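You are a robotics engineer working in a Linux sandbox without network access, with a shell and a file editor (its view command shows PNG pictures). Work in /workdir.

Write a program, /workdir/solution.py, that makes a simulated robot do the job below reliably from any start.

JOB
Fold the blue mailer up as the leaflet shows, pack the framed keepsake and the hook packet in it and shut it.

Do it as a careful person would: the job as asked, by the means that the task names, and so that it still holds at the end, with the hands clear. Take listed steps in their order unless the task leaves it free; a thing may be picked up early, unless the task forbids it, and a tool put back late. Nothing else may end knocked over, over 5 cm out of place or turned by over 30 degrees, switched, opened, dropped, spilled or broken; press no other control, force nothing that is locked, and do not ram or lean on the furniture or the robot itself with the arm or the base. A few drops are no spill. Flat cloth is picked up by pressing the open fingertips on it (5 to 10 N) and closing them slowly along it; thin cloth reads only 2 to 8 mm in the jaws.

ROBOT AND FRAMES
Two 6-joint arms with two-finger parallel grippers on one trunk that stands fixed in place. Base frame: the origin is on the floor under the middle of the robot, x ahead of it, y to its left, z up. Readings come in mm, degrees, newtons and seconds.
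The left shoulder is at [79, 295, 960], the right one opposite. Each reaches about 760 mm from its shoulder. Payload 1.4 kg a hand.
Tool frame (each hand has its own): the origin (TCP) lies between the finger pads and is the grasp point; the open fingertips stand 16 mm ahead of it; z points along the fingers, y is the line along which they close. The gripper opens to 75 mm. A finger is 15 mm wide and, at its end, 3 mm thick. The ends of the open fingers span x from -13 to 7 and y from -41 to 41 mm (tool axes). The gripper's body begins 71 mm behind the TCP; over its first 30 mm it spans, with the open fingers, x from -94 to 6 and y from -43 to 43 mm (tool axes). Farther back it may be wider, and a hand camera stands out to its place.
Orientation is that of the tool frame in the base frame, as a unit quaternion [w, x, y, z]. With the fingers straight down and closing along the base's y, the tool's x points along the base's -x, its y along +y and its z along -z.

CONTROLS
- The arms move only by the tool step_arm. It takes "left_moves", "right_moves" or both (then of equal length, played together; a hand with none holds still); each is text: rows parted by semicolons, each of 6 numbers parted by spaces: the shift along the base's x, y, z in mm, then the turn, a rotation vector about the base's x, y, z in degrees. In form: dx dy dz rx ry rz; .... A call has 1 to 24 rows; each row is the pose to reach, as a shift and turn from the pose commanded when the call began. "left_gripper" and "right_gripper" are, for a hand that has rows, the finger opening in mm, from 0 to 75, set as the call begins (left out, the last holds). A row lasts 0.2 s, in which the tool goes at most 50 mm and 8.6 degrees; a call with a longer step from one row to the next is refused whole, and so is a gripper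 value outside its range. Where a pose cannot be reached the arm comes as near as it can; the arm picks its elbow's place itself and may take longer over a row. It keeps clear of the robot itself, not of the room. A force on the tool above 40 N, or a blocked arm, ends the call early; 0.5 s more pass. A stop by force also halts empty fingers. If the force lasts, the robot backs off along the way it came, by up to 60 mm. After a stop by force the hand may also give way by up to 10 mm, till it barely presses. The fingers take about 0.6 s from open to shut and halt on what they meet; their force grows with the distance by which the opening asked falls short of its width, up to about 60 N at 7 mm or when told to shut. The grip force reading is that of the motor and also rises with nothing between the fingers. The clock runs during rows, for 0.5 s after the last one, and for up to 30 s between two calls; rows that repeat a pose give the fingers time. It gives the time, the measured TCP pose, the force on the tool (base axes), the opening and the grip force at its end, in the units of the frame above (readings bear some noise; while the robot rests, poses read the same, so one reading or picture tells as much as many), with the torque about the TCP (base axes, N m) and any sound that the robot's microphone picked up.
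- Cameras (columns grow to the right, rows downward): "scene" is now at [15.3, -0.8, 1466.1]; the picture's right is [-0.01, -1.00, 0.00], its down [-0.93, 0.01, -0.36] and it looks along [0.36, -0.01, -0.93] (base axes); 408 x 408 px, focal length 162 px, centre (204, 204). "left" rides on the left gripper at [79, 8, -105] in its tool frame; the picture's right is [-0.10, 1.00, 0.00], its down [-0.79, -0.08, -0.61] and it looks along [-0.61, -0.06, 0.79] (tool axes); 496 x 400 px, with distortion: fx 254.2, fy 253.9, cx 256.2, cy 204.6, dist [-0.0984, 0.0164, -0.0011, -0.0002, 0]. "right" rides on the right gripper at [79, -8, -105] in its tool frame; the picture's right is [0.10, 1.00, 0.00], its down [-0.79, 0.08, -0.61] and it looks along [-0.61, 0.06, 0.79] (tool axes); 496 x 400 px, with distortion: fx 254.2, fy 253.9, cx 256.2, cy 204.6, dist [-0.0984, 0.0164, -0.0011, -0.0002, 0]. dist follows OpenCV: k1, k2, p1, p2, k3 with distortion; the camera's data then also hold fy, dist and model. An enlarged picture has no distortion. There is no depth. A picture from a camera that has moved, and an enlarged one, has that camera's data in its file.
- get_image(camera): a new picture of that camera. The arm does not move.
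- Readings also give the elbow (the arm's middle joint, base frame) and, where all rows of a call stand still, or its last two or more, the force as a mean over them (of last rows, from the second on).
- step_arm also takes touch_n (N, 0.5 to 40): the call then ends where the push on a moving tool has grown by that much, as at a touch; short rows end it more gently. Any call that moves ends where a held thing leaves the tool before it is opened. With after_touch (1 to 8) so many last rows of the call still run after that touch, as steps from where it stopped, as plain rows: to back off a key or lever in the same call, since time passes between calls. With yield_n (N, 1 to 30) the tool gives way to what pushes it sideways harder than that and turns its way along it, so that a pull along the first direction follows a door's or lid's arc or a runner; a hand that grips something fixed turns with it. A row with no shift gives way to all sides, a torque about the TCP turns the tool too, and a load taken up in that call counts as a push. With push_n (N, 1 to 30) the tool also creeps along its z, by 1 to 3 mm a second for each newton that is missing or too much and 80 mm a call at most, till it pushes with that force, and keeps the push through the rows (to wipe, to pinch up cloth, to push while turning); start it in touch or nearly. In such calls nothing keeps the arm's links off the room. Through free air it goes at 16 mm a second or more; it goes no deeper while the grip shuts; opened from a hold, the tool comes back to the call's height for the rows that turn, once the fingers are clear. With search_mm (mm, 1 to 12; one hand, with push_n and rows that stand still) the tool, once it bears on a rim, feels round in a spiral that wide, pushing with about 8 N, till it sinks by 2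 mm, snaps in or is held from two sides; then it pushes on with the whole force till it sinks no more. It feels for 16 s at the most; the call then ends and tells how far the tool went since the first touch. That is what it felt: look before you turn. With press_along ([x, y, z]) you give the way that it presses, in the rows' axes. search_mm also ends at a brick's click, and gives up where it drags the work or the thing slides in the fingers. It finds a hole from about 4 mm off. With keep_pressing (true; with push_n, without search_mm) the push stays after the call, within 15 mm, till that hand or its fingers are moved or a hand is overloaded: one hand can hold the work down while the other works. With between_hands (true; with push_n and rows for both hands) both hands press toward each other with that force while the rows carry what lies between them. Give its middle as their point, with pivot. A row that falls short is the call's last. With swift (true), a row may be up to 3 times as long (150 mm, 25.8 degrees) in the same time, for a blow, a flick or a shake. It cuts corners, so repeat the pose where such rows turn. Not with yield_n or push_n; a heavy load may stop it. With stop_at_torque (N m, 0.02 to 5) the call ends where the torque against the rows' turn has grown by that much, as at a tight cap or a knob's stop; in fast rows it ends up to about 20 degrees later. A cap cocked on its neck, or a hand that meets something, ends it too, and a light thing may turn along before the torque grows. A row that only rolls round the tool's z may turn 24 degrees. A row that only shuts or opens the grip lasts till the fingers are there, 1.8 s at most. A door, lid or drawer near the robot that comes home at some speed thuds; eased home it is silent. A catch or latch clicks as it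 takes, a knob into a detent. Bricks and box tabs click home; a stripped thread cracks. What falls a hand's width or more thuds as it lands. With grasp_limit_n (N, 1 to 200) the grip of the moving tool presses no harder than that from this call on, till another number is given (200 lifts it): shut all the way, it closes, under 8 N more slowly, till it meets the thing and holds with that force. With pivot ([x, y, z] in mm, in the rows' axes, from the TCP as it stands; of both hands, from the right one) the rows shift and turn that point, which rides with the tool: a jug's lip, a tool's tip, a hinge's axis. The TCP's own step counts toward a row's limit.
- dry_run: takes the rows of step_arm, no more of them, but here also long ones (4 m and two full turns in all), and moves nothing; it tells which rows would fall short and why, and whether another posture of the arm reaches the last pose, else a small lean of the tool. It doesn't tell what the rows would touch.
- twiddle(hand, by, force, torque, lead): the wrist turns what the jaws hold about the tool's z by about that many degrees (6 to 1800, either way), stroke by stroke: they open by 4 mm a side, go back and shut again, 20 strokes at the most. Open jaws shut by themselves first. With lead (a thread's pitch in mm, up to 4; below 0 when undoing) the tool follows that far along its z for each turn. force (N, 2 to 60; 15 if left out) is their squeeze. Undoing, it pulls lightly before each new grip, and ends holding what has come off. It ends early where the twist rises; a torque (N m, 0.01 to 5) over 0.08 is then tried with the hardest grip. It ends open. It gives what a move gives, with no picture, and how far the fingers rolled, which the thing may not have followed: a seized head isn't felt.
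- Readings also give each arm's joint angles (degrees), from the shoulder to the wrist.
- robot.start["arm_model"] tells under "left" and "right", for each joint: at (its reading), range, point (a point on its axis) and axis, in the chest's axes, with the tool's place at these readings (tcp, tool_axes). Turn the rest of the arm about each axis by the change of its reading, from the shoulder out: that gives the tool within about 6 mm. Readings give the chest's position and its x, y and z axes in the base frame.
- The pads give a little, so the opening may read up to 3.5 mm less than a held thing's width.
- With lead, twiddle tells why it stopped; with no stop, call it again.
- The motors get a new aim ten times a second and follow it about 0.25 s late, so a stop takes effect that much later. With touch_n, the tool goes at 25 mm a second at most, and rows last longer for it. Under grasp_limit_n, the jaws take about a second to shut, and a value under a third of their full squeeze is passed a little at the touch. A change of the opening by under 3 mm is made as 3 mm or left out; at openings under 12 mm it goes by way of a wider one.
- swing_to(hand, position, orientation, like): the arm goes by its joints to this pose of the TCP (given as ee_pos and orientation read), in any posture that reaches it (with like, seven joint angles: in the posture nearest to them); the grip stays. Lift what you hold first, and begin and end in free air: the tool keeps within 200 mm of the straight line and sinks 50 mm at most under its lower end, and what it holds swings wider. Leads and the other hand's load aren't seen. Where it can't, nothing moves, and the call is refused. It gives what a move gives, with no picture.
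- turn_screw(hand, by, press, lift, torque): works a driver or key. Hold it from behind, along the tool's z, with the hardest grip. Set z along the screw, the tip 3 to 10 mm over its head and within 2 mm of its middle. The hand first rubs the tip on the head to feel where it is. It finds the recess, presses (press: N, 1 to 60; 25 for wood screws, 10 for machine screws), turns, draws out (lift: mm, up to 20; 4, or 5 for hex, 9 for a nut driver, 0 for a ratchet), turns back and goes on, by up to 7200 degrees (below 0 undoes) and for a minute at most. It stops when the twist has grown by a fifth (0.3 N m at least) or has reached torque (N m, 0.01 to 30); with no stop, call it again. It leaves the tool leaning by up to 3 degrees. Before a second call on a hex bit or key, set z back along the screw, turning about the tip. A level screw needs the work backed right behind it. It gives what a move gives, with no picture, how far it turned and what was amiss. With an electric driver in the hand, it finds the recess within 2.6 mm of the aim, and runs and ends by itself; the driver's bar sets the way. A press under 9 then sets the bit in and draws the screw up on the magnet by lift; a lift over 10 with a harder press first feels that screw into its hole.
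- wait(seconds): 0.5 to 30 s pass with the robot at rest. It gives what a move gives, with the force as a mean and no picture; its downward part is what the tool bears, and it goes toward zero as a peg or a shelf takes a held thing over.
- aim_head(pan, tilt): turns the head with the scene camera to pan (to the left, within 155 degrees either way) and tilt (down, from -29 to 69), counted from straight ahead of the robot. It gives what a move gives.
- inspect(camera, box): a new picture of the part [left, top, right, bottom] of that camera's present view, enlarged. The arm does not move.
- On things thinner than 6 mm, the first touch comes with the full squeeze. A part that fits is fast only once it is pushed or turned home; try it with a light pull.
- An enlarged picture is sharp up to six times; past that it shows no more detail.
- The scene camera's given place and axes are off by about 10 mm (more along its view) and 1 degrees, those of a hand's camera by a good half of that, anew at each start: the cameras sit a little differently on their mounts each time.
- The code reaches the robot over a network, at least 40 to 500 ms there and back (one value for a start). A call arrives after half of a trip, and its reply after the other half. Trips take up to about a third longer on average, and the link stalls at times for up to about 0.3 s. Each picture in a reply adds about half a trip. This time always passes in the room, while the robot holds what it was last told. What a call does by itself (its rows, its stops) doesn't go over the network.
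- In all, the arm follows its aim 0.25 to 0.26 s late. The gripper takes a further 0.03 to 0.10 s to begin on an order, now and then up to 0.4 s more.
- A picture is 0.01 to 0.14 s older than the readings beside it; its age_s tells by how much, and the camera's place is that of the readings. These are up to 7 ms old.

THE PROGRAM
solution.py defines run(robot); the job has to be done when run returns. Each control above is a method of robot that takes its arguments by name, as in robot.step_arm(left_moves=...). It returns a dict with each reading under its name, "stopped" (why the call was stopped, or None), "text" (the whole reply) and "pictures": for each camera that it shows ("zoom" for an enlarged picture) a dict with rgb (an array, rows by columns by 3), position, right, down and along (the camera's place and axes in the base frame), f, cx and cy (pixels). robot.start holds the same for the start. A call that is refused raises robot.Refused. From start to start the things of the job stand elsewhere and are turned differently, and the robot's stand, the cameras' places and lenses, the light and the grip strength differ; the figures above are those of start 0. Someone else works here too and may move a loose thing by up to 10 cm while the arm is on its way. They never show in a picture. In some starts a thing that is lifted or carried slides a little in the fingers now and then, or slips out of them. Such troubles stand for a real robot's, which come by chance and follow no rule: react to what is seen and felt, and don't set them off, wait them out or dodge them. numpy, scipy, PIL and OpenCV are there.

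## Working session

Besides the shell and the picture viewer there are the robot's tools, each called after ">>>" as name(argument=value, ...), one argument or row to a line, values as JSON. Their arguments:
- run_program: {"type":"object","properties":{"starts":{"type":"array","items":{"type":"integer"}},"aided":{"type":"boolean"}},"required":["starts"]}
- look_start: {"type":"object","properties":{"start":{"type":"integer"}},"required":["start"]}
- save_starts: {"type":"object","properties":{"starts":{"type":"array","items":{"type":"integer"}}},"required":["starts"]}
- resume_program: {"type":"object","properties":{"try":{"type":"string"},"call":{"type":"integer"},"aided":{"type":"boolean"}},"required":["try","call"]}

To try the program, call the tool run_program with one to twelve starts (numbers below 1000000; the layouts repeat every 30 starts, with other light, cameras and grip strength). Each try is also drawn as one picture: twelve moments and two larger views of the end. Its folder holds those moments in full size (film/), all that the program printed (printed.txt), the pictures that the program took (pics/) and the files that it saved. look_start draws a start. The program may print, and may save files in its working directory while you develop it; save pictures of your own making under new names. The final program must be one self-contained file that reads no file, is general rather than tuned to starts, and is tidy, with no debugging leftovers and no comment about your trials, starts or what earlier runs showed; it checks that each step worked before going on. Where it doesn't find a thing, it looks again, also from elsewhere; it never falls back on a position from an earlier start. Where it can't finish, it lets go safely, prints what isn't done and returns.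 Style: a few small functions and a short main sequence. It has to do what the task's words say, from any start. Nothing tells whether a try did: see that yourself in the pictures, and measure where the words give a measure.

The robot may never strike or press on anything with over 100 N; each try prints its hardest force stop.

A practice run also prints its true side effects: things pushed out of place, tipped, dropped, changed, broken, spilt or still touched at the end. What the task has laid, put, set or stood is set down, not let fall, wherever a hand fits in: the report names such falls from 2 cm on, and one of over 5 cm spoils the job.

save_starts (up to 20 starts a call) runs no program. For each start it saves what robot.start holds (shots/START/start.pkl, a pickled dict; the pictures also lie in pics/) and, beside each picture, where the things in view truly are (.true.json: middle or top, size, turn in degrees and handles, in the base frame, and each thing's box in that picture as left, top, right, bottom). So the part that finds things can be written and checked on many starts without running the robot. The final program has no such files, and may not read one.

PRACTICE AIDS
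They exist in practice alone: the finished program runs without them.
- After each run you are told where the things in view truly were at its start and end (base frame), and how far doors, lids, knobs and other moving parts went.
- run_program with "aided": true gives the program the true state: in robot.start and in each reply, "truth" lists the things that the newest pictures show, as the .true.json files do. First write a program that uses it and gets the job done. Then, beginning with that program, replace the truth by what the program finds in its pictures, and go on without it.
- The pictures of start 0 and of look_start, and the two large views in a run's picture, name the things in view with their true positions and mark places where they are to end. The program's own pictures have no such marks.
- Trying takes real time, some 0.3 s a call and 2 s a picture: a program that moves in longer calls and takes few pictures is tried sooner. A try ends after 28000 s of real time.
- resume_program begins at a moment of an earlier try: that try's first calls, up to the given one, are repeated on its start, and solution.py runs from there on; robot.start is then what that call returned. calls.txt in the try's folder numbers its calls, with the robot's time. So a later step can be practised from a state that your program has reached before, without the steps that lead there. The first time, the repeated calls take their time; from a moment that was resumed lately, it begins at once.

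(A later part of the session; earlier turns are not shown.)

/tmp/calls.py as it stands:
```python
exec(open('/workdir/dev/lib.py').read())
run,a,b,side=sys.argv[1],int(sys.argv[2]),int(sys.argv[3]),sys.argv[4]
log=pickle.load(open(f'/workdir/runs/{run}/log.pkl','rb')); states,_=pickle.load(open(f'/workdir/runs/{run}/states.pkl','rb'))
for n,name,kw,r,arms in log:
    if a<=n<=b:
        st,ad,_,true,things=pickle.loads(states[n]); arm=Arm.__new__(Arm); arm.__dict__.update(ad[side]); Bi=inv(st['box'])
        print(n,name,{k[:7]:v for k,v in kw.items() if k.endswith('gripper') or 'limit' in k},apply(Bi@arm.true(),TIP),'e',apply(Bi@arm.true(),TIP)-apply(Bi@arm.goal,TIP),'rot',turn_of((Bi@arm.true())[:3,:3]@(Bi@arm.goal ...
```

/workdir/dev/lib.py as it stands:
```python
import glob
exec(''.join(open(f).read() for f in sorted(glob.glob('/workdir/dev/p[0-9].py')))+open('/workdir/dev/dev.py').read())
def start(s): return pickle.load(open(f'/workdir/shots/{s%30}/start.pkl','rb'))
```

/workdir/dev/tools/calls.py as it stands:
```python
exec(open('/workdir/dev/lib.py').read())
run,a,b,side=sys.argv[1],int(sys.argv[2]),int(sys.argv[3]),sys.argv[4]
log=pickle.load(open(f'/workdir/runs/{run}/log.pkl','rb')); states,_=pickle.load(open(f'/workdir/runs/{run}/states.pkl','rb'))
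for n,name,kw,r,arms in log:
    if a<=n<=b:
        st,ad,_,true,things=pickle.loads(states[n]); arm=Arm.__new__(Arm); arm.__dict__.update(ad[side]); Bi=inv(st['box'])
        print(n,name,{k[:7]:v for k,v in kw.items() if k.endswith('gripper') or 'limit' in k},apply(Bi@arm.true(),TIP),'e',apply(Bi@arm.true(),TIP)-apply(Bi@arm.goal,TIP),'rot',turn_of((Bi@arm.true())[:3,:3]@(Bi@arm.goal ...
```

>>> run_program(
  starts=[313,312,320,321,322,323,324,325],
  aided=true,
)

```text
start 313: the program ran to its end; ended at 1289 s after 563 calls; force stops 0; side effects: none; picture: runs/088_start313/film.png
truly, at the start (base frame, mm): blue mailer middle [402.0, 137.0, 741.0], turned -71.0 degrees; framed keepsake middle [450.0, -352.0, 754.0], turned -137.0 degrees; blue mailer inside top [406.0, 138.0, 743.0], turned -71.0 degrees; hook packet middle [385.0, -270.0, 754.0], turned -146.0 degrees; blue mailer front wall middle [316.0, 107.0, 741.0], turned to 0.0 degrees (shut 90.0, open 0.0); blue mailer left front ear middle [275.0, 228.0, 741.0], turned to -0.0 degrees (shut 90.0, open 0.0); blue mailer right front ear middle [358.0, -13.0, 741.0], turned to -0.0 degrees (shut 90.0, open 0.0); blue mailer left outer wall middle [359.0, 263.0, 741.0], turned to 0.0 degrees (shut 90.0, open 0.0); blue mailer right outer wall middle [446.0, 10.0, 741.0], turned to 0.0 degrees (shut 90.0, open 0.0); blue mailer left wall top middle [348.0, 295.0, 741.0], turned to 0.0 degrees (shut 90.0, open 0.0); blue mailer back wall middle [490.0, 167.0, 741.0], turned to -0.0 degrees (shut 90.0, open 0.0); blue mailer right wall top middle [457.0, -22.0, 741.0], turned to 0.0 degrees (shut 90.0, open 0.0); blue mailer left inner wall middle [337.0, 327.0, 741.0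], turned to 0.0 degrees (shut 90.0, open 0.0); blue mailer left back ear middle [447.0, 287.0, 741.0], turned to 0.0 degrees (shut 90.0, open 0.0); blue mailer right back ear middle [530.0, 46.0, 741.0], turned to 0.0 degrees (shut 90.0, open 0.0); blue mailer right inner wall middle [468.0, -53.0, 741.0], turned to 0.0 degrees (shut 90.0, open 0.0)
truly, at the end (base frame, mm): goods board middle [422.0, -317.0, 743.0], turned -141.0 degrees; blue mailer left wall top middle [402.0, 160.0, 802.0], turned to 91.8 degrees (shut 90.0, open 0.0); blue mailer left outer wall middle [402.0, 163.0, 772.0], turned to 89.6 degrees (shut 90.0, open 0.0); blue mailer left inner wall middle [402.0, 156.0, 772.0], turned to 87.5 degrees (shut 90.0, open 0.0); blue mailer left lid wing middle [402.0, 152.0, 778.0], turned to 89.0 degrees (shut 90.0, open 0.0)
truly, parts that move: blue mailer front wall turns from 90 (shut) to 0 (open) degrees: 0 at the start, 0 to 144.3 on the way, 89.4 at the end; blue mailer left front ear turns from 90 (shut) to 0 (open) degrees: -0 at the start, -21.9 to 148.8 on the way, 89.5 at the end; blue mailer right front ear turns from 90 (shut) to 0 (open) degrees: -0 at the start, -21.9 to 143.2 on the way, 89.5 at the end; blue mailer left outer wall turns from 90 (shut) to 0 (open) degrees: 0 at the start, 0 to 90.4 on the way, 89.6 at the end; blue mailer right outer wall turns from 90 (shut) to 0 (open) degrees: 0 at the start, 0 to 90.5 on the way, 89.5 at the end; blue mailer left wall top turns from 90 (shut) to 0 (open) degrees: 0 at the start, 0 to 99.4 on the way, 91.8 at the end; blue mailer back wall turns from 90 (shut) to 0 (open) degrees: -0 at the start, -0.1 to 144.5 on the way, 90.7 at the end; blue mailer right wall top turns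 from 90 (shut) to 0 (open) degrees: 0 at the start, 0 to 98.1 on the way, 89 at the end

start 312: the program ran to its end; ended at 1649 s after 718 calls; force stops 0; side effects: none; picture: runs/088_start312/film.png
truly, at the start (base frame, mm): blue mailer middle [490.0, 263.0, 741.0], turned -101.0 degrees; framed keepsake middle [572.0, -207.0, 754.0], turned -130.0 degrees; blue mailer inside top [494.0, 263.0, 743.0], turned -101.0 degrees; hook packet middle [496.0, -135.0, 754.0], turned -139.0 degrees; blue mailer left front ear middle [424.0, 405.0, 741.0], turned to -0.0 degrees (shut 90.0, open 0.0); blue mailer front wall middle [400.0, 280.0, 741.0], turned to 0.0 degrees (shut 90.0, open 0.0); goods board middle [540.0, -176.0, 743.0], turned -134.0 degrees; blue mailer left wall top middle [521.0, 428.0, 741.0], turned to 0.0 degrees (shut 90.0, open 0.0); blue mailer left inner wall middle [527.0, 461.0, 741.0], turned to 0.0 degrees (shut 90.0, open 0.0); blue mailer left outer wall middle [514.0, 395.0, 741.0], turned to 0.0 degrees (shut 90.0, open 0.0)
truly, at the end (base frame, mm): blue mailer middle [440.0, 78.0, 741.0], turned -92.0 degrees; blue mailer left wall top middle [443.0, 179.0, 802.0], turned to 92.8 degrees (shut 90.0, open 0.0); blue mailer left outer wall middle [443.0, 182.0, 772.0], turned to 89.6 degrees (shut 90.0, open 0.0); blue mailer left inner wall middle [442.0, 175.0, 772.0], turned to 86.5 degrees (shut 90.0, open 0.0); blue mailer left lid wing middle [443.0, 170.0, 778.0], turned to 91.1 degrees (shut 90.0, open 0.0); blue mailer front wall middle [378.0, 80.0, 772.0], turned to 89.4 degrees (shut 90.0, open 0.0); blue mailer tuck flap middle [381.0, 80.0, 771.0], turned to 88.3 degrees (shut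 90.0, open 0.0); goods board middle [540.0, -176.0, 743.0], turned -134.0 degrees
truly, parts that move: blue mailer left front ear turns from 90 (shut) to 0 (open) degrees: -0 at the start, -18.9 to 147.6 on the way, 89.5 at the end; blue mailer front wall turns from 90 (shut) to 0 (open) degrees: 0 at the start, 0 to 143.1 on the way, 89.4 at the end; blue mailer left wall top turns from 90 (shut) to 0 (open) degrees: 0 at the start, 0 to 99.7 on the way, 92.8 at the end; blue mailer left inner wall turns from 90 (shut) to 0 (open) degrees: 0 at the start, 0 to 108.1 on the way, 86.5 at the end; blue mailer left outer wall turns from 90 (shut) to 0 (open) degrees: 0 at the start, 0 to 90.4 on the way, 89.6 at the end; blue mailer right front ear turns from 90 (shut) to 0 (open) degrees: -0 at the start, -18.9 to 142.1 on the way, 89.5 at the end; blue mailer left back ear turns from 90 (shut) to 0 (open) degrees: 0 at the start, -6.7 to 144 on the way, 89.5 at the end; blue mailer back wall turns from 90 (shut) to 0 (open) degrees: -0 at the start, -2.9 to 143.8 on the way, 90.8 at the end

start 320: the program ran to its end; ended at 1461 s after 639 calls; force stops 0; side effects: none; picture: runs/088_start320/film.png
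truly, at the start (base frame, mm): blue mailer middle [367.0, 147.0, 741.0], turned -87.0 degrees; framed keepsake middle [489.0, -318.0, 754.0], turned 166.0 degrees; blue mailer inside top [371.0, 147.0, 743.0], turned -87.0 degrees; hook packet middle [523.0, -218.0, 754.0], turned 157.0 degrees; blue mailer front wall middle [275.0, 142.0, 741.0], turned to 0.0 degrees (shut 90.0, open 0.0); blue mailer back wall middle [459.0, 152.0, 741.0], turned to -0.0 degrees (shut 90.0, open 0.0); blue mailer left outer wall middle [359.0, 281.0, 741.0], turned to 0.0 degrees (shut 90.0, open 0.0); blue mailer left front ear middle [269.0, 269.0, 741.0], turned to -0.0 degrees (shut 90.0, open 0.0); blue mailer left back ear middle [450.0, 279.0, 741.0], turned to 0.0 degrees (shut 90.0, open 0.0); blue mailer left wall top middle [357.0, 315.0, 741.0], turned to 0.0 degrees (shut 90.0, open 0.0); blue mailer right outer wall middle [374.0, 13.0, 741.0], turned to 0.0 degrees (shut 90.0, open 0.0); blue mailer right front ear middle [283.0, 15.0, 741.0], turned to -0.0 degrees (shut 90.0, open 0.0); blue mailer left inner wall middle [356.0, 348.0, 741.0], turned to 0.0 degrees (shut 90.0, open 0.0); blue mailer right back ear middle [465.0, 25.0, 741.0], turned to 0.0 degrees (shut 90.0, open 0.0); blue mailer right wall top middle [376.0, -20.0, 741.0], turned to 0.0 degrees (shut 90.0, open 0.0); blue mailer lid middle [549.0, 157.0, 741.0], turned to -0.0 degrees (shut 90.0, open 0.0)
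truly, at the end (base frame, mm): goods board middle [504.0, -275.0, 743.0], turned 161.0 degrees; blue mailer left wall top middle [412.0, 149.0, 803.0], turned to 90.2 degrees (shut 90.0, open 0.0); blue mailer left outer wall middle [412.0, 152.0, 772.0], turned to 89.5 degrees (shut 90.0, open 0.0); blue mailer left inner wall middle [412.0, 145.0, 772.0], turned to 89.2 degrees (shut 90.0, open 0.0); blue mailer left lid wing middle [412.0, 141.0, 778.0], turned to 89.1 degrees (shut 90.0, open 0.0)
truly, parts that move: blue mailer front wall turns from 90 (shut) to 0 (open) degrees: 0 at the start, 0 to 143.1 on the way, 89.4 at the end; blue mailer back wall turns from 90 (shut) to 0 (open) degrees: -0 at the start, -0.1 to 144.3 on the way, 90.7 at the end; blue mailer left outer wall turns from 90 (shut) to 0 (open) degrees: 0 at the start, 0 to 90.4 on the way, 89.5 at the end; blue mailer left front ear turns from 90 (shut) to 0 (open) degrees: -0 at the start, -18.8 to 144.3 on the way, 89.5 at the end; blue mailer left back ear turns from 90 (shut) to 0 (open) degrees: 0 at the start, -7.7 to 145.5 on the way, 89.5 at the end; blue mailer left wall top turns from 90 (shut) to 0 (open) degrees: 0 at the start, 0 to 99.7 on the way, 90.2 at the end; blue mailer right outer wall turns from 90 (shut) to 0 (open) degrees: 0 at the start, 0 to 90.4 on the way, 89.5 at the end; blue mailer right front ear turns from 90 (shut) to 0 (open) degrees: -0 at the start, -18.8 to 142 on the way, 89.5 at the end

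start 321: the program ran to its end; ended at 1585 s after 668 calls; force stops 0; side effects: none; picture: runs/088_start321/film.png
truly, at the start (base frame, mm): blue mailer middle [328.0, 28.0, 741.0], turned -108.0 degrees; framed keepsake middle [469.0, -239.0, 754.0], turned 10.0 degrees; blue mailer inside top [332.0, 27.0, 743.0], turned -108.0 degrees; hook packet middle [480.0, -344.0, 754.0], turned 1.0 degrees; blue mailer front wall middle [241.0, 57.0, 741.0], turned to 0.0 degrees (shut 90.0, open 0.0); blue mailer right front ear middle [202.0, -65.0, 741.0], turned to -0.0 degrees (shut 90.0, open 0.0); blue mailer right outer wall middle [287.0, -99.0, 741.0], turned to 0.0 degrees (shut 90.0, open 0.0); blue mailer left front ear middle [282.0, 177.0, 741.0], turned to -0.0 degrees (shut 90.0, open 0.0); blue mailer back wall middle [416.0, -1.0, 741.0], turned to -0.0 degrees (shut 90.0, open 0.0); blue mailer left outer wall middle [370.0, 155.0, 741.0], turned to 0.0 degrees (shut 90.0, open 0.0); blue mailer right wall top middle [276.0, -131.0, 741.0], turned to 0.0 degrees (shut 90.0, open 0.0); blue mailer right inner wall middle [266.0, -163.0, 741.0], turned to 0.0 degrees (shut 90.0, open 0.0); blue mailer left wall top middle [381.0, 188.0, 741.0], turned to 0.0 degrees (shut 90.0, open 0.0); blue mailer right back ear middle [375.0, -121.0, 741.0], turned to 0.0 degrees (shut 90.0, open 0.0); blue mailer left back ear middle [454.0, 121.0, 741.0], turned to 0.0 degrees (shut 90.0, open 0.0); blue mailer left inner wall middle [391.0, 219.0, 741.0], turned to 0.0 degrees (shut 90.0, open 0.0)
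truly, at the end (base frame, mm): goods board middle [474.0, -284.0, 743.0], turned 6.0 degrees; blue mailer left wall top middle [406.0, 158.0, 803.0], turned to 89.9 degrees (shut 90.0, open 0.0); blue mailer left outer wall middle [406.0, 162.0, 772.0], turned to 89.5 degrees (shut 90.0, open 0.0); blue mailer left inner wall middle [406.0, 154.0, 773.0], turned to 89.4 degrees (shut 90.0, open 0.0); blue mailer left lid wing middle [406.0, 148.0, 778.0], turned to 94.0 degrees (shut 90.0, open 0.0)
truly, parts that move: blue mailer front wall turns from 90 (shut) to 0 (open) degrees: 0 at the start, 0 to 145.1 on the way, 89.4 at the end; blue mailer right front ear turns from 90 (shut) to 0 (open) degrees: -0 at the start, -24.1 to 140.4 on the way, 89.5 at the end; blue mailer right outer wall turns from 90 (shut) to 0 (open) degrees: 0 at the start, 0 to 90.4 on the way, 89.5 at the end; blue mailer left front ear turns from 90 (shut) to 0 (open) degrees: -0 at the start, -24.1 to 148.7 on the way, 89.5 at the end; blue mailer back wall turns from 90 (shut) to 0 (open) degrees: -0 at the start, -1.3 to 144.2 on the way, 90.7 at the end; blue mailer left outer wall turns from 90 (shut) to 0 (open) degrees: 0 at the start, 0 to 90.4 on the way, 89.5 at the end; blue mailer right wall top turns from 90 (shut) to 0 (open) degrees: 0 at the start, 0 to 98.1 on the way, 89.6 at the end; blue mailer right inner wall turns from 90 (shut) to 0 (open) degrees: 0 at the start, 0 to 110.7 on the way, 89.8 at the end

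start 322: the program ran to its end; ended at 1399 s after 582 calls; force stops 0; side effects: none; picture: runs/088_start322/film.png
truly, at the start (base frame, mm): blue mailer middle [414.0, 246.0, 741.0], turned -110.0 degrees; framed keepsake middle [422.0, -157.0, 754.0], turned 128.0 degrees; blue mailer inside top [418.0, 245.0, 743.0], turned -110.0 degrees; hook packet middle [510.0, -99.0, 754.0], turned 119.0 degrees; blue mailer front wall middle [328.0, 277.0, 741.0], turned to 0.0 degrees (shut 90.0, open 0.0); blue mailer right front ear middle [286.0, 157.0, 741.0], turned to -0.0 degrees (shut 90.0, open 0.0); blue mailer right outer wall middle [369.0, 120.0, 741.0], turned to 0.0 degrees (shut 90.0, open 0.0); blue mailer right wall top middle [357.0, 88.0, 741.0], turned to 0.0 degrees (shut 90.0, open 0.0); blue mailer left front ear middle [372.0, 396.0, 741.0], turned to -0.0 degrees (shut 90.0, open 0.0); blue mailer right inner wall middle [346.0, 57.0, 741.0], turned to 0.0 degrees (shut 90.0, open 0.0); blue mailer back wall middle [501.0, 215.0, 741.0], turned to -0.0 degrees (shut 90.0, open 0.0); blue mailer left outer wall middle [460.0, 372.0, 741.0], turned to 0.0 degrees (shut 90.0, open 0.0); blue mailer right back ear middle [456.0, 95.0, 741.0], turned to 0.0 degrees (shut 90.0, open 0.0); blue mailer left wall top middle [471.0, 404.0, 741.0], turned to 0.0 degrees (shut 90.0, open 0.0); blue mailer left back ear middle [543.0, 335.0, 741.0], turned to 0.0 degrees (shut 90.0, open 0.0); blue mailer left inner wall middle [483.0, 435.0, 741.0], turned to 0.0 degrees (shut 90.0, open 0.0)
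truly, at the end (base frame, mm): blue mailer middle [403.0, 104.0, 741.0], turned -90.0 degrees; blue mailer left wall top middle [404.0, 205.0, 802.0], turned to 91.3 degrees (shut 90.0, open 0.0); blue mailer left outer wall middle [404.0, 208.0, 772.0], turned to 89.6 degrees (shut 90.0, open 0.0); blue mailer left inner wall middle [404.0, 201.0, 772.0], turned to 88.0 degrees (shut 90.0, open 0.0); blue mailer left lid wing middle [405.0, 194.0, 778.0], turned to 95.1 degrees (shut 90.0, open 0.0); blue mailer front wall middle [342.0, 105.0, 772.0], turned to 89.4 degrees (shut 90.0, open 0.0); blue mailer tuck flap middle [345.0, 105.0, 771.0], turned to 88.1 degrees (shut 90.0, open 0.0); blue mailer lid middle [404.0, 104.0, 800.0], turned to 91.4 degrees (shut 90.0, open 0.0)
truly, parts that move: blue mailer front wall turns from 90 (shut) to 0 (open) degrees: 0 at the start, 0 to 143.9 on the way, 89.4 at the end; blue mailer right front ear turns from 90 (shut) to 0 (open) degrees: -0 at the start, -21 to 141.9 on the way, 89.5 at the end; blue mailer right outer wall turns from 90 (shut) to 0 (open) degrees: 0 at the start, 0 to 90.5 on the way, 89.5 at the end; blue mailer right wall top turns from 90 (shut) to 0 (open) degrees: 0 at the start, 0 to 97.2 on the way, 89.7 at the end; blue mailer left front ear turns from 90 (shut) to 0 (open) degrees: -0 at the start, -21 to 148.4 on the way, 89.5 at the end; blue mailer right inner wall turns from 90 (shut) to 0 (open) degrees: 0 at the start, 0 to 110.2 on the way, 89.6 at the end; blue mailer back wall turns from 90 (shut) to 0 (open) degrees: -0 at the start, -0.2 to 143.3 on the way, 90.7 at the end; blue mailer left outer wall turns from 90 (shut) to 0 (open) degrees: 0 at the start, 0 to 90.4 on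 the way, 89.6 at the end

start 323: the program ran to its end; ended at 1314 s after 573 calls; force stops 0; side effects: none; picture: runs/088_start323/film.png
truly, at the start (base frame, mm): blue mailer middle [456.0, 99.0, 741.0], turned -90.0 degrees; framed keepsake middle [574.0, -291.0, 754.0], turned -35.0 degrees; blue mailer inside top [460.0, 99.0, 743.0], turned -90.0 degrees; hook packet middle [509.0, -373.0, 754.0], turned -44.0 degrees; blue mailer left inner wall middle [455.0, 300.0, 741.0], turned to 0.0 degrees (shut 90.0, open 0.0); blue mailer left wall top middle [455.0, 267.0, 741.0], turned to 0.0 degrees (shut 90.0, open 0.0); blue mailer left front ear middle [365.0, 226.0, 741.0], turned to 0.0 degrees (shut 90.0, open 0.0); blue mailer left outer wall middle [455.0, 233.0, 741.0], turned to 0.0 degrees (shut 90.0, open 0.0); blue mailer left back ear middle [546.0, 227.0, 741.0], turned to 0.0 degrees (shut 90.0, open 0.0); blue mailer front wall middle [365.0, 98.0, 741.0], turned to 0.0 degrees (shut 90.0, open 0.0); blue mailer left lid wing middle [639.0, 215.0, 741.0], turned to 0.0 degrees (shut 90.0, open 0.0); goods board middle [546.0, -326.0, 743.0], turned -39.0 degrees
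truly, at the end (base frame, mm): goods board middle [546.0, -326.0, 743.0], turned -39.0 degrees; blue mailer left wall top middle [439.0, 151.0, 802.0], turned to 90.6 degrees (shut 90.0, open 0.0); blue mailer left outer wall middle [439.0, 154.0, 772.0], turned to 89.5 degrees (shut 90.0, open 0.0); blue mailer left inner wall middle [439.0, 147.0, 772.0], turned to 88.7 degrees (shut 90.0, open 0.0); blue mailer left lid wing middle [439.0, 143.0, 778.0], turned to 89.0 degrees (shut 90.0, open 0.0)
truly, parts that move: blue mailer left inner wall turns from 90 (shut) to 0 (open) degrees: 0 at the start, 0 to 108.3 on the way, 88.7 at the end; blue mailer left wall top turns from 90 (shut) to 0 (open) degrees: 0 at the start, 0 to 99.4 on the way, 90.6 at the end; blue mailer left front ear turns from 90 (shut) to 0 (open) degrees: 0 at the start, -24.8 to 146.9 on the way, 89.5 at the end; blue mailer left outer wall turns from 90 (shut) to 0 (open) degrees: 0 at the start, 0 to 90.4 on the way, 89.5 at the end; blue mailer left back ear turns from 90 (shut) to 0 (open) degrees: 0 at the start, -18.9 to 143.8 on the way, 89.5 at the end; blue mailer front wall turns from 90 (shut) to 0 (open) degrees: 0 at the start, 0 to 145.3 on the way, 89.3 at the end; blue mailer left lid wing turns from 90 (shut) to 0 (open) degrees: 0 at the start, 0 to 146.7 on the way, 89 at the end; blue mailer back wall turns from 90 (shut) to 0 (open) degrees: -0 at the start, -0 to 144.3 on the way, 90.7 at the end

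start 324: the program ran to its end; ended at 1632 s after 601 calls; force stops 0; side effects: none; picture: runs/088_start324/film.png
truly, at the start (base frame, mm): blue mailer middle [342.0, 151.0, 741.0], turned -90.0 degrees; framed keepsake middle [283.0, -235.0, 754.0], turned 120.0 degrees; blue mailer inside top [346.0, 151.0, 743.0], turned -90.0 degrees; hook packet middle [377.0, -189.0, 754.0], turned 111.0 degrees; goods board middle [323.0, -215.0, 743.0], turned 116.0 degrees; blue mailer left outer wall middle [340.0, 285.0, 741.0], turned to 0.0 degrees (shut 90.0, open 0.0); blue mailer back wall middle [434.0, 152.0, 741.0], turned to -0.0 degrees (shut 90.0, open 0.0); blue mailer front wall middle [250.0, 151.0, 741.0], turned to 0.0 degrees (shut 90.0, open 0.0); blue mailer left back ear middle [431.0, 279.0, 741.0], turned to 0.0 degrees (shut 90.0, open 0.0); blue mailer right inner wall middle [343.0, -50.0, 741.0], turned to 0.0 degrees (shut 90.0, open 0.0); blue mailer left wall top middle [340.0, 319.0, 741.0], turned to 0.0 degrees (shut 90.0, open 0.0); blue mailer left front ear middle [250.0, 278.0, 741.0], turned to -0.0 degrees (shut 90.0, open 0.0); blue mailer right wall top middle [343.0, -17.0, 741.0], turned to 0.0 degrees (shut 90.0, open 0.0); blue mailer left inner wall middle [340.0, 352.0, 741.0], turned to 0.0 degrees (shut 90.0, open 0.0); blue mailer right outer wall middle [343.0, 17.0, 741.0], turned to 0.0 degrees (shut 90.0, open 0.0); blue mailer lid middle [524.0, 153.0, 741.0], turned to 0.0 degrees (shut 90.0, open 0.0)
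truly, at the end (base frame, mm): goods board middle [323.0, -215.0, 743.0], turned 116.0 degrees; blue mailer left wall top middle [409.0, 160.0, 802.0], turned to 91.0 degrees (shut 90.0, open 0.0); blue mailer left outer wall middle [409.0, 164.0, 772.0], turned to 89.6 degrees (shut 90.0, open 0.0); blue mailer left inner wall middle [409.0, 157.0, 772.0], turned to 88.4 degrees (shut 90.0, open 0.0); blue mailer left lid wing middle [409.0, 151.0, 778.0], turned to 92.3 degrees (shut 90.0, open 0.0)
truly, parts that move: blue mailer left outer wall turns from 90 (shut) to 0 (open) degrees: 0 at the start, 0 to 90.4 on the way, 89.6 at the end; blue mailer back wall turns from 90 (shut) to 0 (open) degrees: -0 at the start, -0 to 143.8 on the way, 90.7 at the end; blue mailer front wall turns from 90 (shut) to 0 (open) degrees: 0 at the start, 0 to 143.9 on the way, 89.4 at the end; blue mailer left back ear turns from 90 (shut) to 0 (open) degrees: 0 at the start, -6.7 to 142.6 on the way, 89.5 at the end; blue mailer right inner wall turns from 90 (shut) to 0 (open) degrees: 0 at the start, 0 to 110.5 on the way, 89.1 at the end; blue mailer left wall top turns from 90 (shut) to 0 (open) degrees: 0 at the start, 0 to 99.8 on the way, 91 at the end; blue mailer left front ear turns from 90 (shut) to 0 (open) degrees: -0 at the start, -20.9 to 147 on the way, 89.5 at the end; blue mailer right wall top turns from 90 (shut) to 0 (open) degrees: 0 at the start, 0 to 98.3 on the way, 90.3 at the end

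start 325: the program ran to its end; ended at 457 s after 232 calls; force stops 0; side effects: none; picture: runs/088_start325/film.png
truly, at the start (base frame, mm): blue mailer middle [447.0, 157.0, 741.0], turned -83.0 degrees; framed keepsake middle [424.0, -161.0, 754.0], turned 90.0 degrees; blue mailer inside top [451.0, 157.0, 743.0], turned -83.0 degrees; hook packet middle [529.0, -169.0, 754.0], turned 81.0 degrees; blue mailer front wall middle [356.0, 146.0, 741.0], turned to 0.0 degrees (shut 90.0, open 0.0); blue mailer left front ear middle [341.0, 272.0, 741.0], turned to -0.0 degrees (shut 90.0, open 0.0); blue mailer right front ear middle [372.0, 19.0, 741.0], turned to -0.0 degrees (shut 90.0, open 0.0); blue mailer left outer wall middle [430.0, 290.0, 741.0], turned to 0.0 degrees (shut 90.0, open 0.0); blue mailer right outer wall middle [463.0, 24.0, 741.0], turned to 0.0 degrees (shut 90.0, open 0.0); blue mailer left wall top middle [426.0, 323.0, 741.0], turned to 0.0 degrees (shut 90.0, open 0.0); blue mailer right wall top middle [467.0, -10.0, 741.0], turned to 0.0 degrees (shut 90.0, open 0.0); blue mailer back wall middle [538.0, 168.0, 741.0], turned to -0.0 degrees (shut 90.0, open 0.0); blue mailer left inner wall middle [422.0, 356.0, 741.0], turned to 0.0 degrees (shut 90.0, open 0.0); blue mailer right inner wall middle [471.0, -43.0, 741.0], turned to 0.0 degrees (shut 90.0, open 0.0); blue mailer left back ear middle [521.0, 294.0, 741.0], turned to 0.0 degrees (shut 90.0, open 0.0); blue mailer right back ear middle [552.0, 41.0, 741.0], turned to 0.0 degrees (shut 90.0, open 0.0)
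truly, at the end (base frame, mm): blue mailer middle [406.0, 194.0, 742.0], turned -89.0 degrees; framed keepsake middle [424.0, -161.0, 754.0], turned 90.0 degrees; blue mailer inside top [410.0, 194.0, 743.0], turned -89.0 degrees; hook packet middle [529.0, -169.0, 754.0], turned 81.0 degrees; blue mailer left inner wall middle [403.0, 395.0, 742.0], turned to -0.0 degrees (shut 90.0, open 0.0); blue mailer left front ear middle [313.0, 320.0, 742.0], turned to 0.8 degrees (shut 90.0, open 0.0); blue mailer left wall top middle [404.0, 362.0, 742.0], turned to 0.1 degrees (shut 90.0, open 0.0); blue mailer left outer wall middle [404.0, 328.0, 742.0], turned to 0.0 degrees (shut 90.0, open 0.0); blue mailer left back ear middle [495.0, 323.0, 742.0], turned to 0.0 degrees (shut 90.0, open 0.0); blue mailer front wall middle [315.0, 193.0, 742.0], turned to 0.0 degrees (shut 90.0, open 0.0); blue mailer left lid wing middle [588.0, 312.0, 742.0], turned to 0.0 degrees (shut 90.0, open 0.0); goods board middle [469.0, -165.0, 743.0], turned 86.0 degrees; blue mailer back wall middle [498.0, 196.0, 742.0], turned to -0.0 degrees (shut 90.0, open 0.0)
truly, parts that move: blue mailer front wall turns from 90 (shut) to 0 (open) degrees: 0 at the start, 0 to 0.3 on the way, 0 at the end; blue mailer left front ear turns from 90 (shut) to 0 (open) degrees: -0 at the start, -0 to 1.1 on the way, 0.8 at the end; blue mailer right front ear turns from 90 (shut) to 0 (open) degrees: -0 at the start, -0 to 0.4 on the way, 0.4 at the end; blue mailer left outer wall turns from 90 (shut) to 0 (open) degrees: 0 at the start, 0 to 0 on the way, 0 at the end; blue mailer right outer wall turns from 90 (shut) to 0 (open) degrees: 0 at the start, 0 to 0.1 on the way, 0 at the end;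 blue mailer left wall top turns from 90 (shut) to 0 (open) degrees: 0 at the start, 0 to 0.1 on the way, 0.1 at the end; blue mailer right wall top turns from 90 (shut) to 0 (open) degrees: 0 at the start, 0 to 0.1 on the way, 0.1 at the end; blue mailer back wall turns from 90 (shut) to 0 (open) degrees: -0 at the start, -0 to -0 on the way, -0 at the end
```

```bash
cd /workdir/dev; cat ../runs/088_start325/out.txt | cut -c1-220; cat p6*.py
```

```text
calibration share 0.83 64 [435.5 160.3   7.8] [-0.8  0.8 -3.3  7.4  0.5 -0.6] [ 1.  -1.8  0.9  0.1 -0.1 -4.4]
position [435.5 160.3   7.8] -> [386. 200.   0.] edge 286
#76 look bad 0.000 at [394 192   3] moved [ 7.7 -7.9  3.5] err [-1.1 -0.9 -0.3] | 
== raising the front wall 76
#92 look bad 0.000 at [400 192   3] moved [ 5.9 -0.3 -0.4] err [-0.3 -1.1  0.2] | F=0(+0)
== raising the front wall 92
#108 look bad 0.000 at [403 193   2] moved [ 3.9  0.4 -0.5] err [-0.4 -0.5 -0.3] | F=0(+0)
position [403.5 192.8   2.5] -> [386. 200.   0.] edge 286
#120 look bad 0.000 at [390 198   2] moved [ 4.5 -2.4  2.3] err [-1.3 -0.7 -0.5] | 
== raising the front wall 120
#137 look bad 0.000 at [397 198   2] moved [ 6.4  0.4 -0.7] err [-1.  -1.3 -0.2] | F=0(+0)
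== raising the front wall 137
#156 look bad 0.000 at [403 197   1] moved [ 5.6 -1.1 -0.4] err [-0.4 -1.5  0.4] | F=0(+0)
position [402.6 197.2   1.2] -> [386. 200.   0.] edge 286
#168 look bad 0.000 at [390 198   2] moved [ 4.4 -1.9  2. ] err [-1.5 -1.4  0.2] | 
== raising the front wall 168
#184 look bad 0.000 at [398 198   1] moved [ 7.8 -0.6 -0.5] err [-0.7 -0.7 -0.3] | F=0(+0)
== raising the front wall 184
#200 look bad 0.000 at [404 197   1] moved [ 5.9 -0.6 -0.4] err [-0.9 -1.4  0.3] | F=0(+0)
position [404.1 197.3   1.1] -> [386. 200.   0.] edge 286
#212 look bad 0.000 at [389 198   2] moved [ 3.1 -2.   2. ] err [-0.8 -1.5  0.2] | 
== raising the front wall 212
#230 look bad 0.000 at [395 198   2] moved [ 5.4 -0.5 -0.3] err [-0.4 -0.8 -0.1] | F=0(+0)
The job is not done; it failed at: raising the front wall
real 511 s


# ---------------------------------------------------------------- front and back walls

def by_front(rig, out, up, tilt, pitch=25, finger=0.0, side='left'):
    """A hand closing along u and tilted toward the lid, with a point between its fingertips so far from the front crease."""
    s = SIDES[side]
    return tool(rig, (-61.5 - out, 45 * s, CARD / 2 + up), rot(y=tilt) @ hand(-90 * s, 0, pitch), CORNER + (0, finger, 0))


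def prise_front(rig):
    """Lever the flat front wall up by its edge with one finger, while the other presses on the floor."""
    def at(tilt, opening, height=0.0):
        return by_front(rig, -10, CARD / 2 + felt + height, tilt, finger=opening / 2)

    def pressing(force, opening=0.0):
        return {'left': np.r_[0, 0, -force, rig.box[:3, 1] * force * opening / 2]}

    arm, felt = rig.arms['left'], 0.0
    come(rig, 'left')
    rig.move(left=[at(-3, 75, 110), at(-3, 75, 8)], grip={'left': 75}, pace=40, grasp_limit_n=200)
    rig.settle('left', within=2)
    confirm(rig)
    rig.move(left=at(-3, 75, -3), pace=4)
    felt = np.clip((arm.true() - at(-3, 75))[2, 3], 0, 3)
    rig.move(left=at(-3, 75), push=pressing(23), rows=4)
    rig.move(left=at(-3, 68), grip={'left': 0}, push=pressing(23), grasp_limit_n=18, hold=4)
    most = next((tilt for tilt in range(48, 36, -2) if arm.joints_for(at(tilt, 57))[3] < arm.high[3] - 6), 36)
    for tilt, last in ((most - 12, False), (most, True)):
        rig.move(left=at(tilt, 57), push=pressing(23, 57), pace=32, ease=last, hold=12 * last)
        if arm.opening < 50:
            break
    for opening in np.linspace(max(arm.opening, 0), 74, 4):
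        rig.move(left=at(tilt, opening), grip={'left': opening}, push=pressing(6, opening), grasp_limit_n=200, rows=2)
    rig.move(left=at(tilt, 74, 12))
    rig.move(left=[by_front(rig, 62, 50, 0, finger=-35), by_front(rig, 62, 120, 0, finger=-35)])


def raise_front(rig):
    """Push the front wall up by its edge with one finger, and on over so far that it stays standing."""
    def behind(angle, out, up):
        return by_front(rig, 60 * cosd(angle) + out, 60 * sind(angle) + up, 0, 42, -35)

    def resisting(angle, reach):
        return rig.box[:3, :3] @ (sind(angle), 0, cosd(angle)) * (1.4 * angle + 36) / reach

    def on_face(angle, opening=40):
        T = by_front(rig, 44 * cosd(angle) + 2 * sind(angle), 44 * sind(angle) - 2 * cosd(angle), 0, 42, -opening / 2)
        return T, opening, resisting(angle, 44)

    rest = rig.angles['front']
    under = max(3 - 60 * sind(rest), -22)
    come(rig, 'left')
    rig.move(left=[behind(rest, 8, 90), behind(rest, 8, 25)], grip={'left': 70}, pace=40, grasp_limit_n=200)
    hold_down(rig, 'right', (30, -62), hand(35, 0, 20), 25, 30)
    rig.move(left=[behind(rest, 8, under), behind(rest, -2, under)], pace=10)
    for angle in (45, 65):
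        if angle > rest:
            rig.move(left=behind(angle, -3, under), push={'left': resisting(angle, 60)}, pace=6)
    rig.force_through('left', [on_face(88, 70), on_face(100, 55), on_face(115), on_face(130)], most=4, pace=6)
    for angle, force in ((142, (3.3, 0, -4.6)), (151, (4, 0, -9))):
        rig.move(left=on_face(angle)[0], push={'left': rig.box[:3, :3] @ force}, pace=6, rows=4)
    rig.call('wait', seconds=7)
    rig.move(left=[on_face(angle)[0] for angle in (130, 105, 78)] + [raised(on_face(78)[0], 70)])
    stand_back(rig, 'right')
    rig.move(left=aside(rig, 'left'), pace=40)


def grab_front(rig, side='left', pitch=15):
    """Pinch the standing front wall.  Returns the hand's pose in the mailer's frame."""
    angle = rig.angles['front']
    grasp = by_front(rig, 38 * cosd(angle), 38 * sind(angle), angle - 90, pitch, side=side)
    come(rig, side)
    rig.move(grip={side: 36}, pace=40, grasp_limit_n=200, **{side: [raised(grasp, 90), raised(grasp, 32)]})
    rig.settle(side, within=2)
    confirm(rig)
    rig.move(pace=12, **{side: grasp})
    pinch(rig, side)
    return inv(rig.box) @ grasp


def let_go_front(rig, side='left'):
    rig.move(grip={side: 30}, hold=2)
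    rig.move(pace=30, **{side: [raised(rig.arms[side].goal, 90), aside(rig, side)]})


def carry(rig, target):
    """Slide the mailer to a pose by its standing front wall."""
    rig.move(left=target @ grab_front(rig), pace=12, hold=1)
    let_go_front(rig)


def rolled(rig, edge, angle):
    """The mailer's pose when it is tipped sideways about the line v = edge."""
    return rig.box @ about(np.array([0, edge, 0.0]), (-np.sign(edge), 0, 0), angle)


def raise_back(rig):
    """Lift the blank's right side, pinch the back wall's right ear and fold the wall over by it."""
    def on_ear(box, back, ear, out=0, slant=24):
        along, across = np.array([-sind(slant), cosd(slant), 0]), np.array([-cosd(slant), -sind(slant), 0])
        grasp = pose(np.array([across, np.cross(along, across), along]).T, (101.5, -132, 0) - out * along)
        return panel_frames(box, {'back': back, 'right back ear': ear})['right back ear'] @ grasp

    def tipped(angle, turn=0):
        return rig.box @ pose(rot(z=turn)) @ about(np.array([-61.5, 0, 0]), (0, -1, 0), angle)

    rest = rig.angles['back']
    turn, ear = np.interp(rest, (0, 50), (-9, 0)), np.interp(rest, (0, 50), (18, 0))
    grasp, lifted = grab_front(rig, pitch=25), tipped(0, turn) @ inv(rig.box) @ rolled(rig, 164, 13)
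    come(rig, 'right')
    rig.move(left=lifted @ grasp, right=raised(on_ear(lifted, rest, ear, 90), 40), grip={'right': 66}, pace=30)
    rig.move(right=on_ear(lifted, rest, ear, 60))
    rig.settle('right', within=2)
    rig.move(right=on_ear(lifted, rest, ear), pace=12)
    try:
        pinch(rig, 'right')
    except Mishap:
        rig.move(right=on_ear(lifted, rest, ear, 90), grip={'right': 30})
        rig.move(left=rig.box @ grasp)
        raise
    let_go_front(rig)
    park(rig, 'left')
    stages = ((22, -8, 10, 25), (22, -5, 25, 18), (20, -2, 50, 8), (20, 0, 75, 0), (16, 0, 100, -8), (12, 0, 127, -15), (10, 0, 153, -18))
    for tip, turn, back, ear in stages:
        if back > rest:
            load = (1.4 * back + 36) * np.r_[0, 0, -1 / 123, -rig.box[:3, 1]]
            rig.move(right=on_ear(tipped(tip, turn), back, ear), push={'right': load}, pace=12)
    rig.call('wait', seconds=9)
    rig.move(right=on_ear(tipped(5), 124, -17))
    rig.move(grip={'right': 60}, hold=1)
    rig.move(right=[on_ear(rig.box, 88, -4, out, 36) for out in (25, 85)] + [aside(rig, 'right')])
```

```bash
cd /workdir/dev; cat sum.sh; ./sum.sh 088 | cut -c1-260
```

```text
#!/bin/bash
# sum.sh NNN: one line per start of a run
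for d in ../runs/$1_start*; do f=$d/out.txt; echo "-- ${d##*start}: $(grep '^==' $f | sed -E 's/== //; s/ [0-9]+$//; s/(raising|folding|locking|packing|creasing|shutting) the //' | uniq -c | awk '($1>1 && !($2=="front" && $1==2) && !($2=="goods" && $1==3)){printf "%s; ", $0}' | tr -s ' ') $(grep -E 'not done|Trace|Error|Trying' $f | sed 's/Trying again: the //' | tr '\n' ';') $(tail -2 $f | head -1 | grep -oE ' (L|T|lw|rw)=[0-9]+' | tr -d '\n')"; done
-- 312:  2 right wall; 2 pressing the side walls home;    L=91
-- 313:  3 front wall; 2 pressing the side walls home;    L=92
-- 320:  2 pressing the side walls home;    L=92
-- 321:  3 front wall; 2 pressing the side walls home;    L=92
-- 322:  2 pressing the side walls home;    L=92
-- 323:  3 front wall; 2 pressing the side walls home;    L=91
-- 324:  2 pressing the side walls home;    L=92
-- 325:  7 front wall;  The job is not done; it failed at: raising the front wall; 
```

```bash
cd /workdir/dev; python3 tools/calls.py 088_start325 78 92 left F; python3 tools/calls.py 088_start325 126 137 left F | tail -9; echo; grep -n "front wall\|look" ../runs/088_start322/out.txt | head -5; grep -n "front wall\|look" ../runs/088_start323/out.txt | head -7;  grep -n "front wall\|look" ../runs/088_start321/out.txt | head -7; grep -n "front wall\|look" ../runs/088_start313/out.txt | head -7; ls tools
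```

```text
78 step_arm {'grasp_l': 200, 'left_gr': 75} [-89.1  40.9  10.9] e [-0.   1.4 -0.4] rot [ 0.3 -0.1 -0.1] F [0. 1. 3.] p [0. 0. 0.] o75 F=0
79 wait {} [-87.7  40.5  11.1] e [ 1.3  1.  -0.2] rot [ 0.2 -0.4 -0. ] F [1. 2. 3.] p [0. 0. 0.] o75 F=0
80 inspect {} [-87.7  40.5  11.1] e [ 1.3  1.  -0.2] rot [ 0.2 -0.4 -0. ] F [0] p [0. 0. 0.] o75 F=0
81 step_arm {} [-89.2  39.9   0.6] e [-0.1  0.4  0.2] rot [ 0.   0.1 -0. ] F [0. 2. 4.] p [0. 0. 0.] o75 F=0
82 step_arm {} [-105.2   45.2   -4.2] e [-16.1   5.7  -7.6] rot [ 1.7  3.  -0.1] F [-1.  0. 13.] p [  0.   0. -23.] o75 F=0
83 step_arm {'grasp_l': 18, 'left_gr': 0} [-96.2  47.2  -5.1] e [-10.7   7.7  -8.6] rot [ 2.4  2.5 -0.8] F [-0.  0. 18.] p [  0.   0. -23.] o47 F=0
84 step_arm {} [-75.3  47.3   0.7] e [ -2.2   7.7 -20.9] rot [ 2.1  0.2 -0.9] F [-3. -1. 15.] p [  0.   0. -23.] o12 F=0
85 step_arm {'grasp_l': 200, 'left_gr': np.float64(12.2)} [-67.9  46.6   4.7] e [-13.    7.1  -3.7] rot [ 1.9  3.2 -0.9] F [-5.  1.  6.] p [ 0.  0. -6.] o12 F=0
86 step_arm {'grasp_l': 200, 'left_gr': np.float64(32.8)} [-75.4  45.   11.6] e [-12.1   5.4  -2.9] rot [ 1.5  2.4 -1. ] F [4. 1. 0.] p [ 0.  0. -6.] o32 F=0
87 step_arm {'grasp_l': 200, 'left_gr': np.float64(53.39999999999999)} [-82.   44.2  18.3] e [-10.4   4.6  -2.3] rot [ 1.5  2.3 -0.2] F [5. 1. 1.] p [ 0.  0. -6.] o53 F=0
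88 step_arm {'grasp_l': 200, 'left_gr': np.float64(74.0)} [-90.2  43.4  24.9] e [-10.3   3.9  -1.7] rot [1.3 2.4 0.1] F [ 4.  2. -0.] p [ 0.  0. -6.] o74 F=0
89 step_arm {} [-76.4  40.2  38.7] e [3.6 0.6 0.1] rot [ 0.1 -0.5 -0.2] F [-0.  1. -3.] p [0. 0. 0.] o74 F=0
90 step_arm {} [-89.9  39.1 122.9] e [-1.4 -0.5 -1.1] rot [ 0.3  0.4 -0.1] F [-0.  2. -4.] p [0. 0. 0.] o74 F=0
91 step_arm {} [-116.6  305.6  168.2] e [ 0.2 -2.1  2.1] rot [-0.1  0.2 -0.4] F [-4. -4. -2.] p [0. 0. 0.] o74 F=0
92 inspect {} [-116.6  305.6  168.2] e [ 0.2 -2.1  2.1] rot [-0.1  0.2 -0.4] F [0] p [0. 0. 0.] o74 F=0
129 step_arm {} [-77.4  46.    1.8] e [ -4.4   6.4 -19.8] rot [ 2.4  0.8 -1.2] F [-2. -2. 15.] p [  0.   0. -23.] o16 F=0
130 step_arm {'grasp_l': 200, 'left_gr': np.float64(15.8)} [-67.6  46.1   5.5] e [-11.2   6.6  -4. ] rot [ 1.6  2.9 -1. ] F [-7. -1.  4.] p [ 0.  0. -6.] o16 F=0
131 step_arm {'grasp_l': 200, 'left_gr': np.float64(35.2)} [-73.3  43.7  12.8] e [-9.   4.1 -2.4] rot [ 1.6  2.1 -0.5] F [4. 1. 1.] p [ 0.  0. -6.] o35 F=0
132 step_arm {'grasp_l': 200, 'left_gr': np.float64(54.60000000000001)} [-80.   43.6  18.4] e [-7.9  4.1 -2.5] rot [ 1.4  2.1 -0.3] F [4. 1. 0.] p [ 0.  0. -6.] o54 F=0
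133 step_arm {'grasp_l': 200, 'left_gr': np.float64(74.0)} [-88.2  43.4  24.4] e [-8.3  3.8 -2.2] rot [ 1.2  1.9 -0.2] F [3. 2. 2.] p [ 0.  0. -6.] o74 F=0
134 step_arm {} [-77.5  40.5  37.7] e [ 2.5  0.9 -0.9] rot [ 0.2 -0.5 -0.3] F [ 0.  2. -4.] p [0. 0. 0.] o74 F=0
135 step_arm {} [-88.   40.6 123.6] e [ 0.5  1.  -0.4] rot [0.3 0.2 0.3] F [ 1. -0. -2.] p [0. 0. 0.] o74 F=0
136 step_arm {} [-118.1  299.6  166.8] e [ 1.9 -0.1  0.8] rot [-0.  -0.4 -0.9] F [-4. -4. -2.] p [0. 0. 0.] o74 F=0
137 inspect {} [-118.1  299.6  166.8] e [ 1.9 -0.1  0.8] rot [-0.  -0.4 -0.9] F [0] p [0. 0. 0.] o74 F=0

3:#76 look bad 0.000 at [372 223  -4] moved [ 7.9 10.5 -4.2] err [ 1.4  1.7 -0.1] | 
4:== raising the front wall 76
5:#94 look bad 0.000 at [375 222  -4] moved [ 3.6 -0.  -0.3] err [ 2.   1.5 -0.4] | F=23(-1)
6:== raising the front wall 94
8:#122 look bad 0.000 at [377 223  -5] moved [ 1.6  0.5 -0.8] err [ 2.5  1.8 -0.1] | F=84(-1) lfe=0(+7) rfe=0(+7)
3:#77 look bad 0.000 at [427  93   0] moved [7.2 1.2 0.3] err [-1.3 -0.4 -0.8] | 
4:== raising the front wall 77
5:#94 look bad 0.000 at [428  93   0] moved [ 0.4  0.2 -0.1] err [ 0.1 -0.2 -0.9] | F=2(-3)
6:== raising the front wall 94
7:#111 look bad 0.000 at [431  93   1] moved [ 3.7 -0.1  0.5] err [-0.3 -0.2 -0.3] | F=25(-1)
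8:== raising the front wall 111
10:#138 look bad 0.002 at [432  93   1] moved [ 0.6  0.1 -0.1] err [ 0.3 -0.1 -0.4] | F=85(-1) lfe=0(+10) rfe=0(+10?)
3:#77 look bad 0.000 at [387 110  -5] moved [-0.9 -6.2 -5.2] err [-0.   0.4  0. ] | 
5:== raising the front wall 142
6:#162 look bad 0.000 at [388 108  -6] moved [ 0.4  1.2 -0.1] err [ 0.5  0.3 -0.1] | F=8(-2)
7:== raising the front wall 162
8:#182 look bad 0.000 at [388 108  -6] moved [-0.1 -0.1  0. ] err [ 0.4  0.2 -0.1] | F=29(+0)
9:== raising the front wall 182
11:#208 look bad 0.002 at [389 108  -6] moved [ 0.5 -0.4 -0.5] err [0.7 0.8 0.5] | F=85(+0) lfe=0(+10) rfe=0(+10?)
3:#75 look bad 0.000 at [394  94   3] moved [6.4 2.1 2.9] err [-0.5  0.1 -0.2] | 
4:== raising the front wall 75
5:#92 look bad 0.000 at [397  96   2] moved [ 2.3  1.4 -0.5] err [-1.3  0.6  0.3] | F=13(-1)
6:== raising the front wall 92
7:#109 look bad 0.000 at [397  96   2] moved [ 0.7  0.2 -0.2] err [-0.6  0.8  0.2] | F=35(+0)
8:== raising the front wall 109
10:#134 look bad 0.000 at [398  96   2] moved [ 0.5 -0.2 -0.3] err [-0.1  0.7 -0.2] | F=84(-1) lfe=0(+8) rfe=0(+8?)
a.py
calls.py
e.py
ends.py
fric.py
g1.py
g2.py
g3.py
g4.py
g5.py
hp.py
j1.py
j2.py
j3.py
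j4.py
k1.py
k2.py
k3.py
k4.py
l1.py
ph.py
pr.py
q.py
rc.py
rf.py
rw.py
rw2.py
rw3.py
s1.py
s2.py
s3.py
s4.py
sl.py
t1.py
t10.py
t2.py
t3.py
t4.py
t5.py
t6.py
t7.py
t8.py
t9.py
v1.py
v2.py
w1.py
w2.py
w3.py
```

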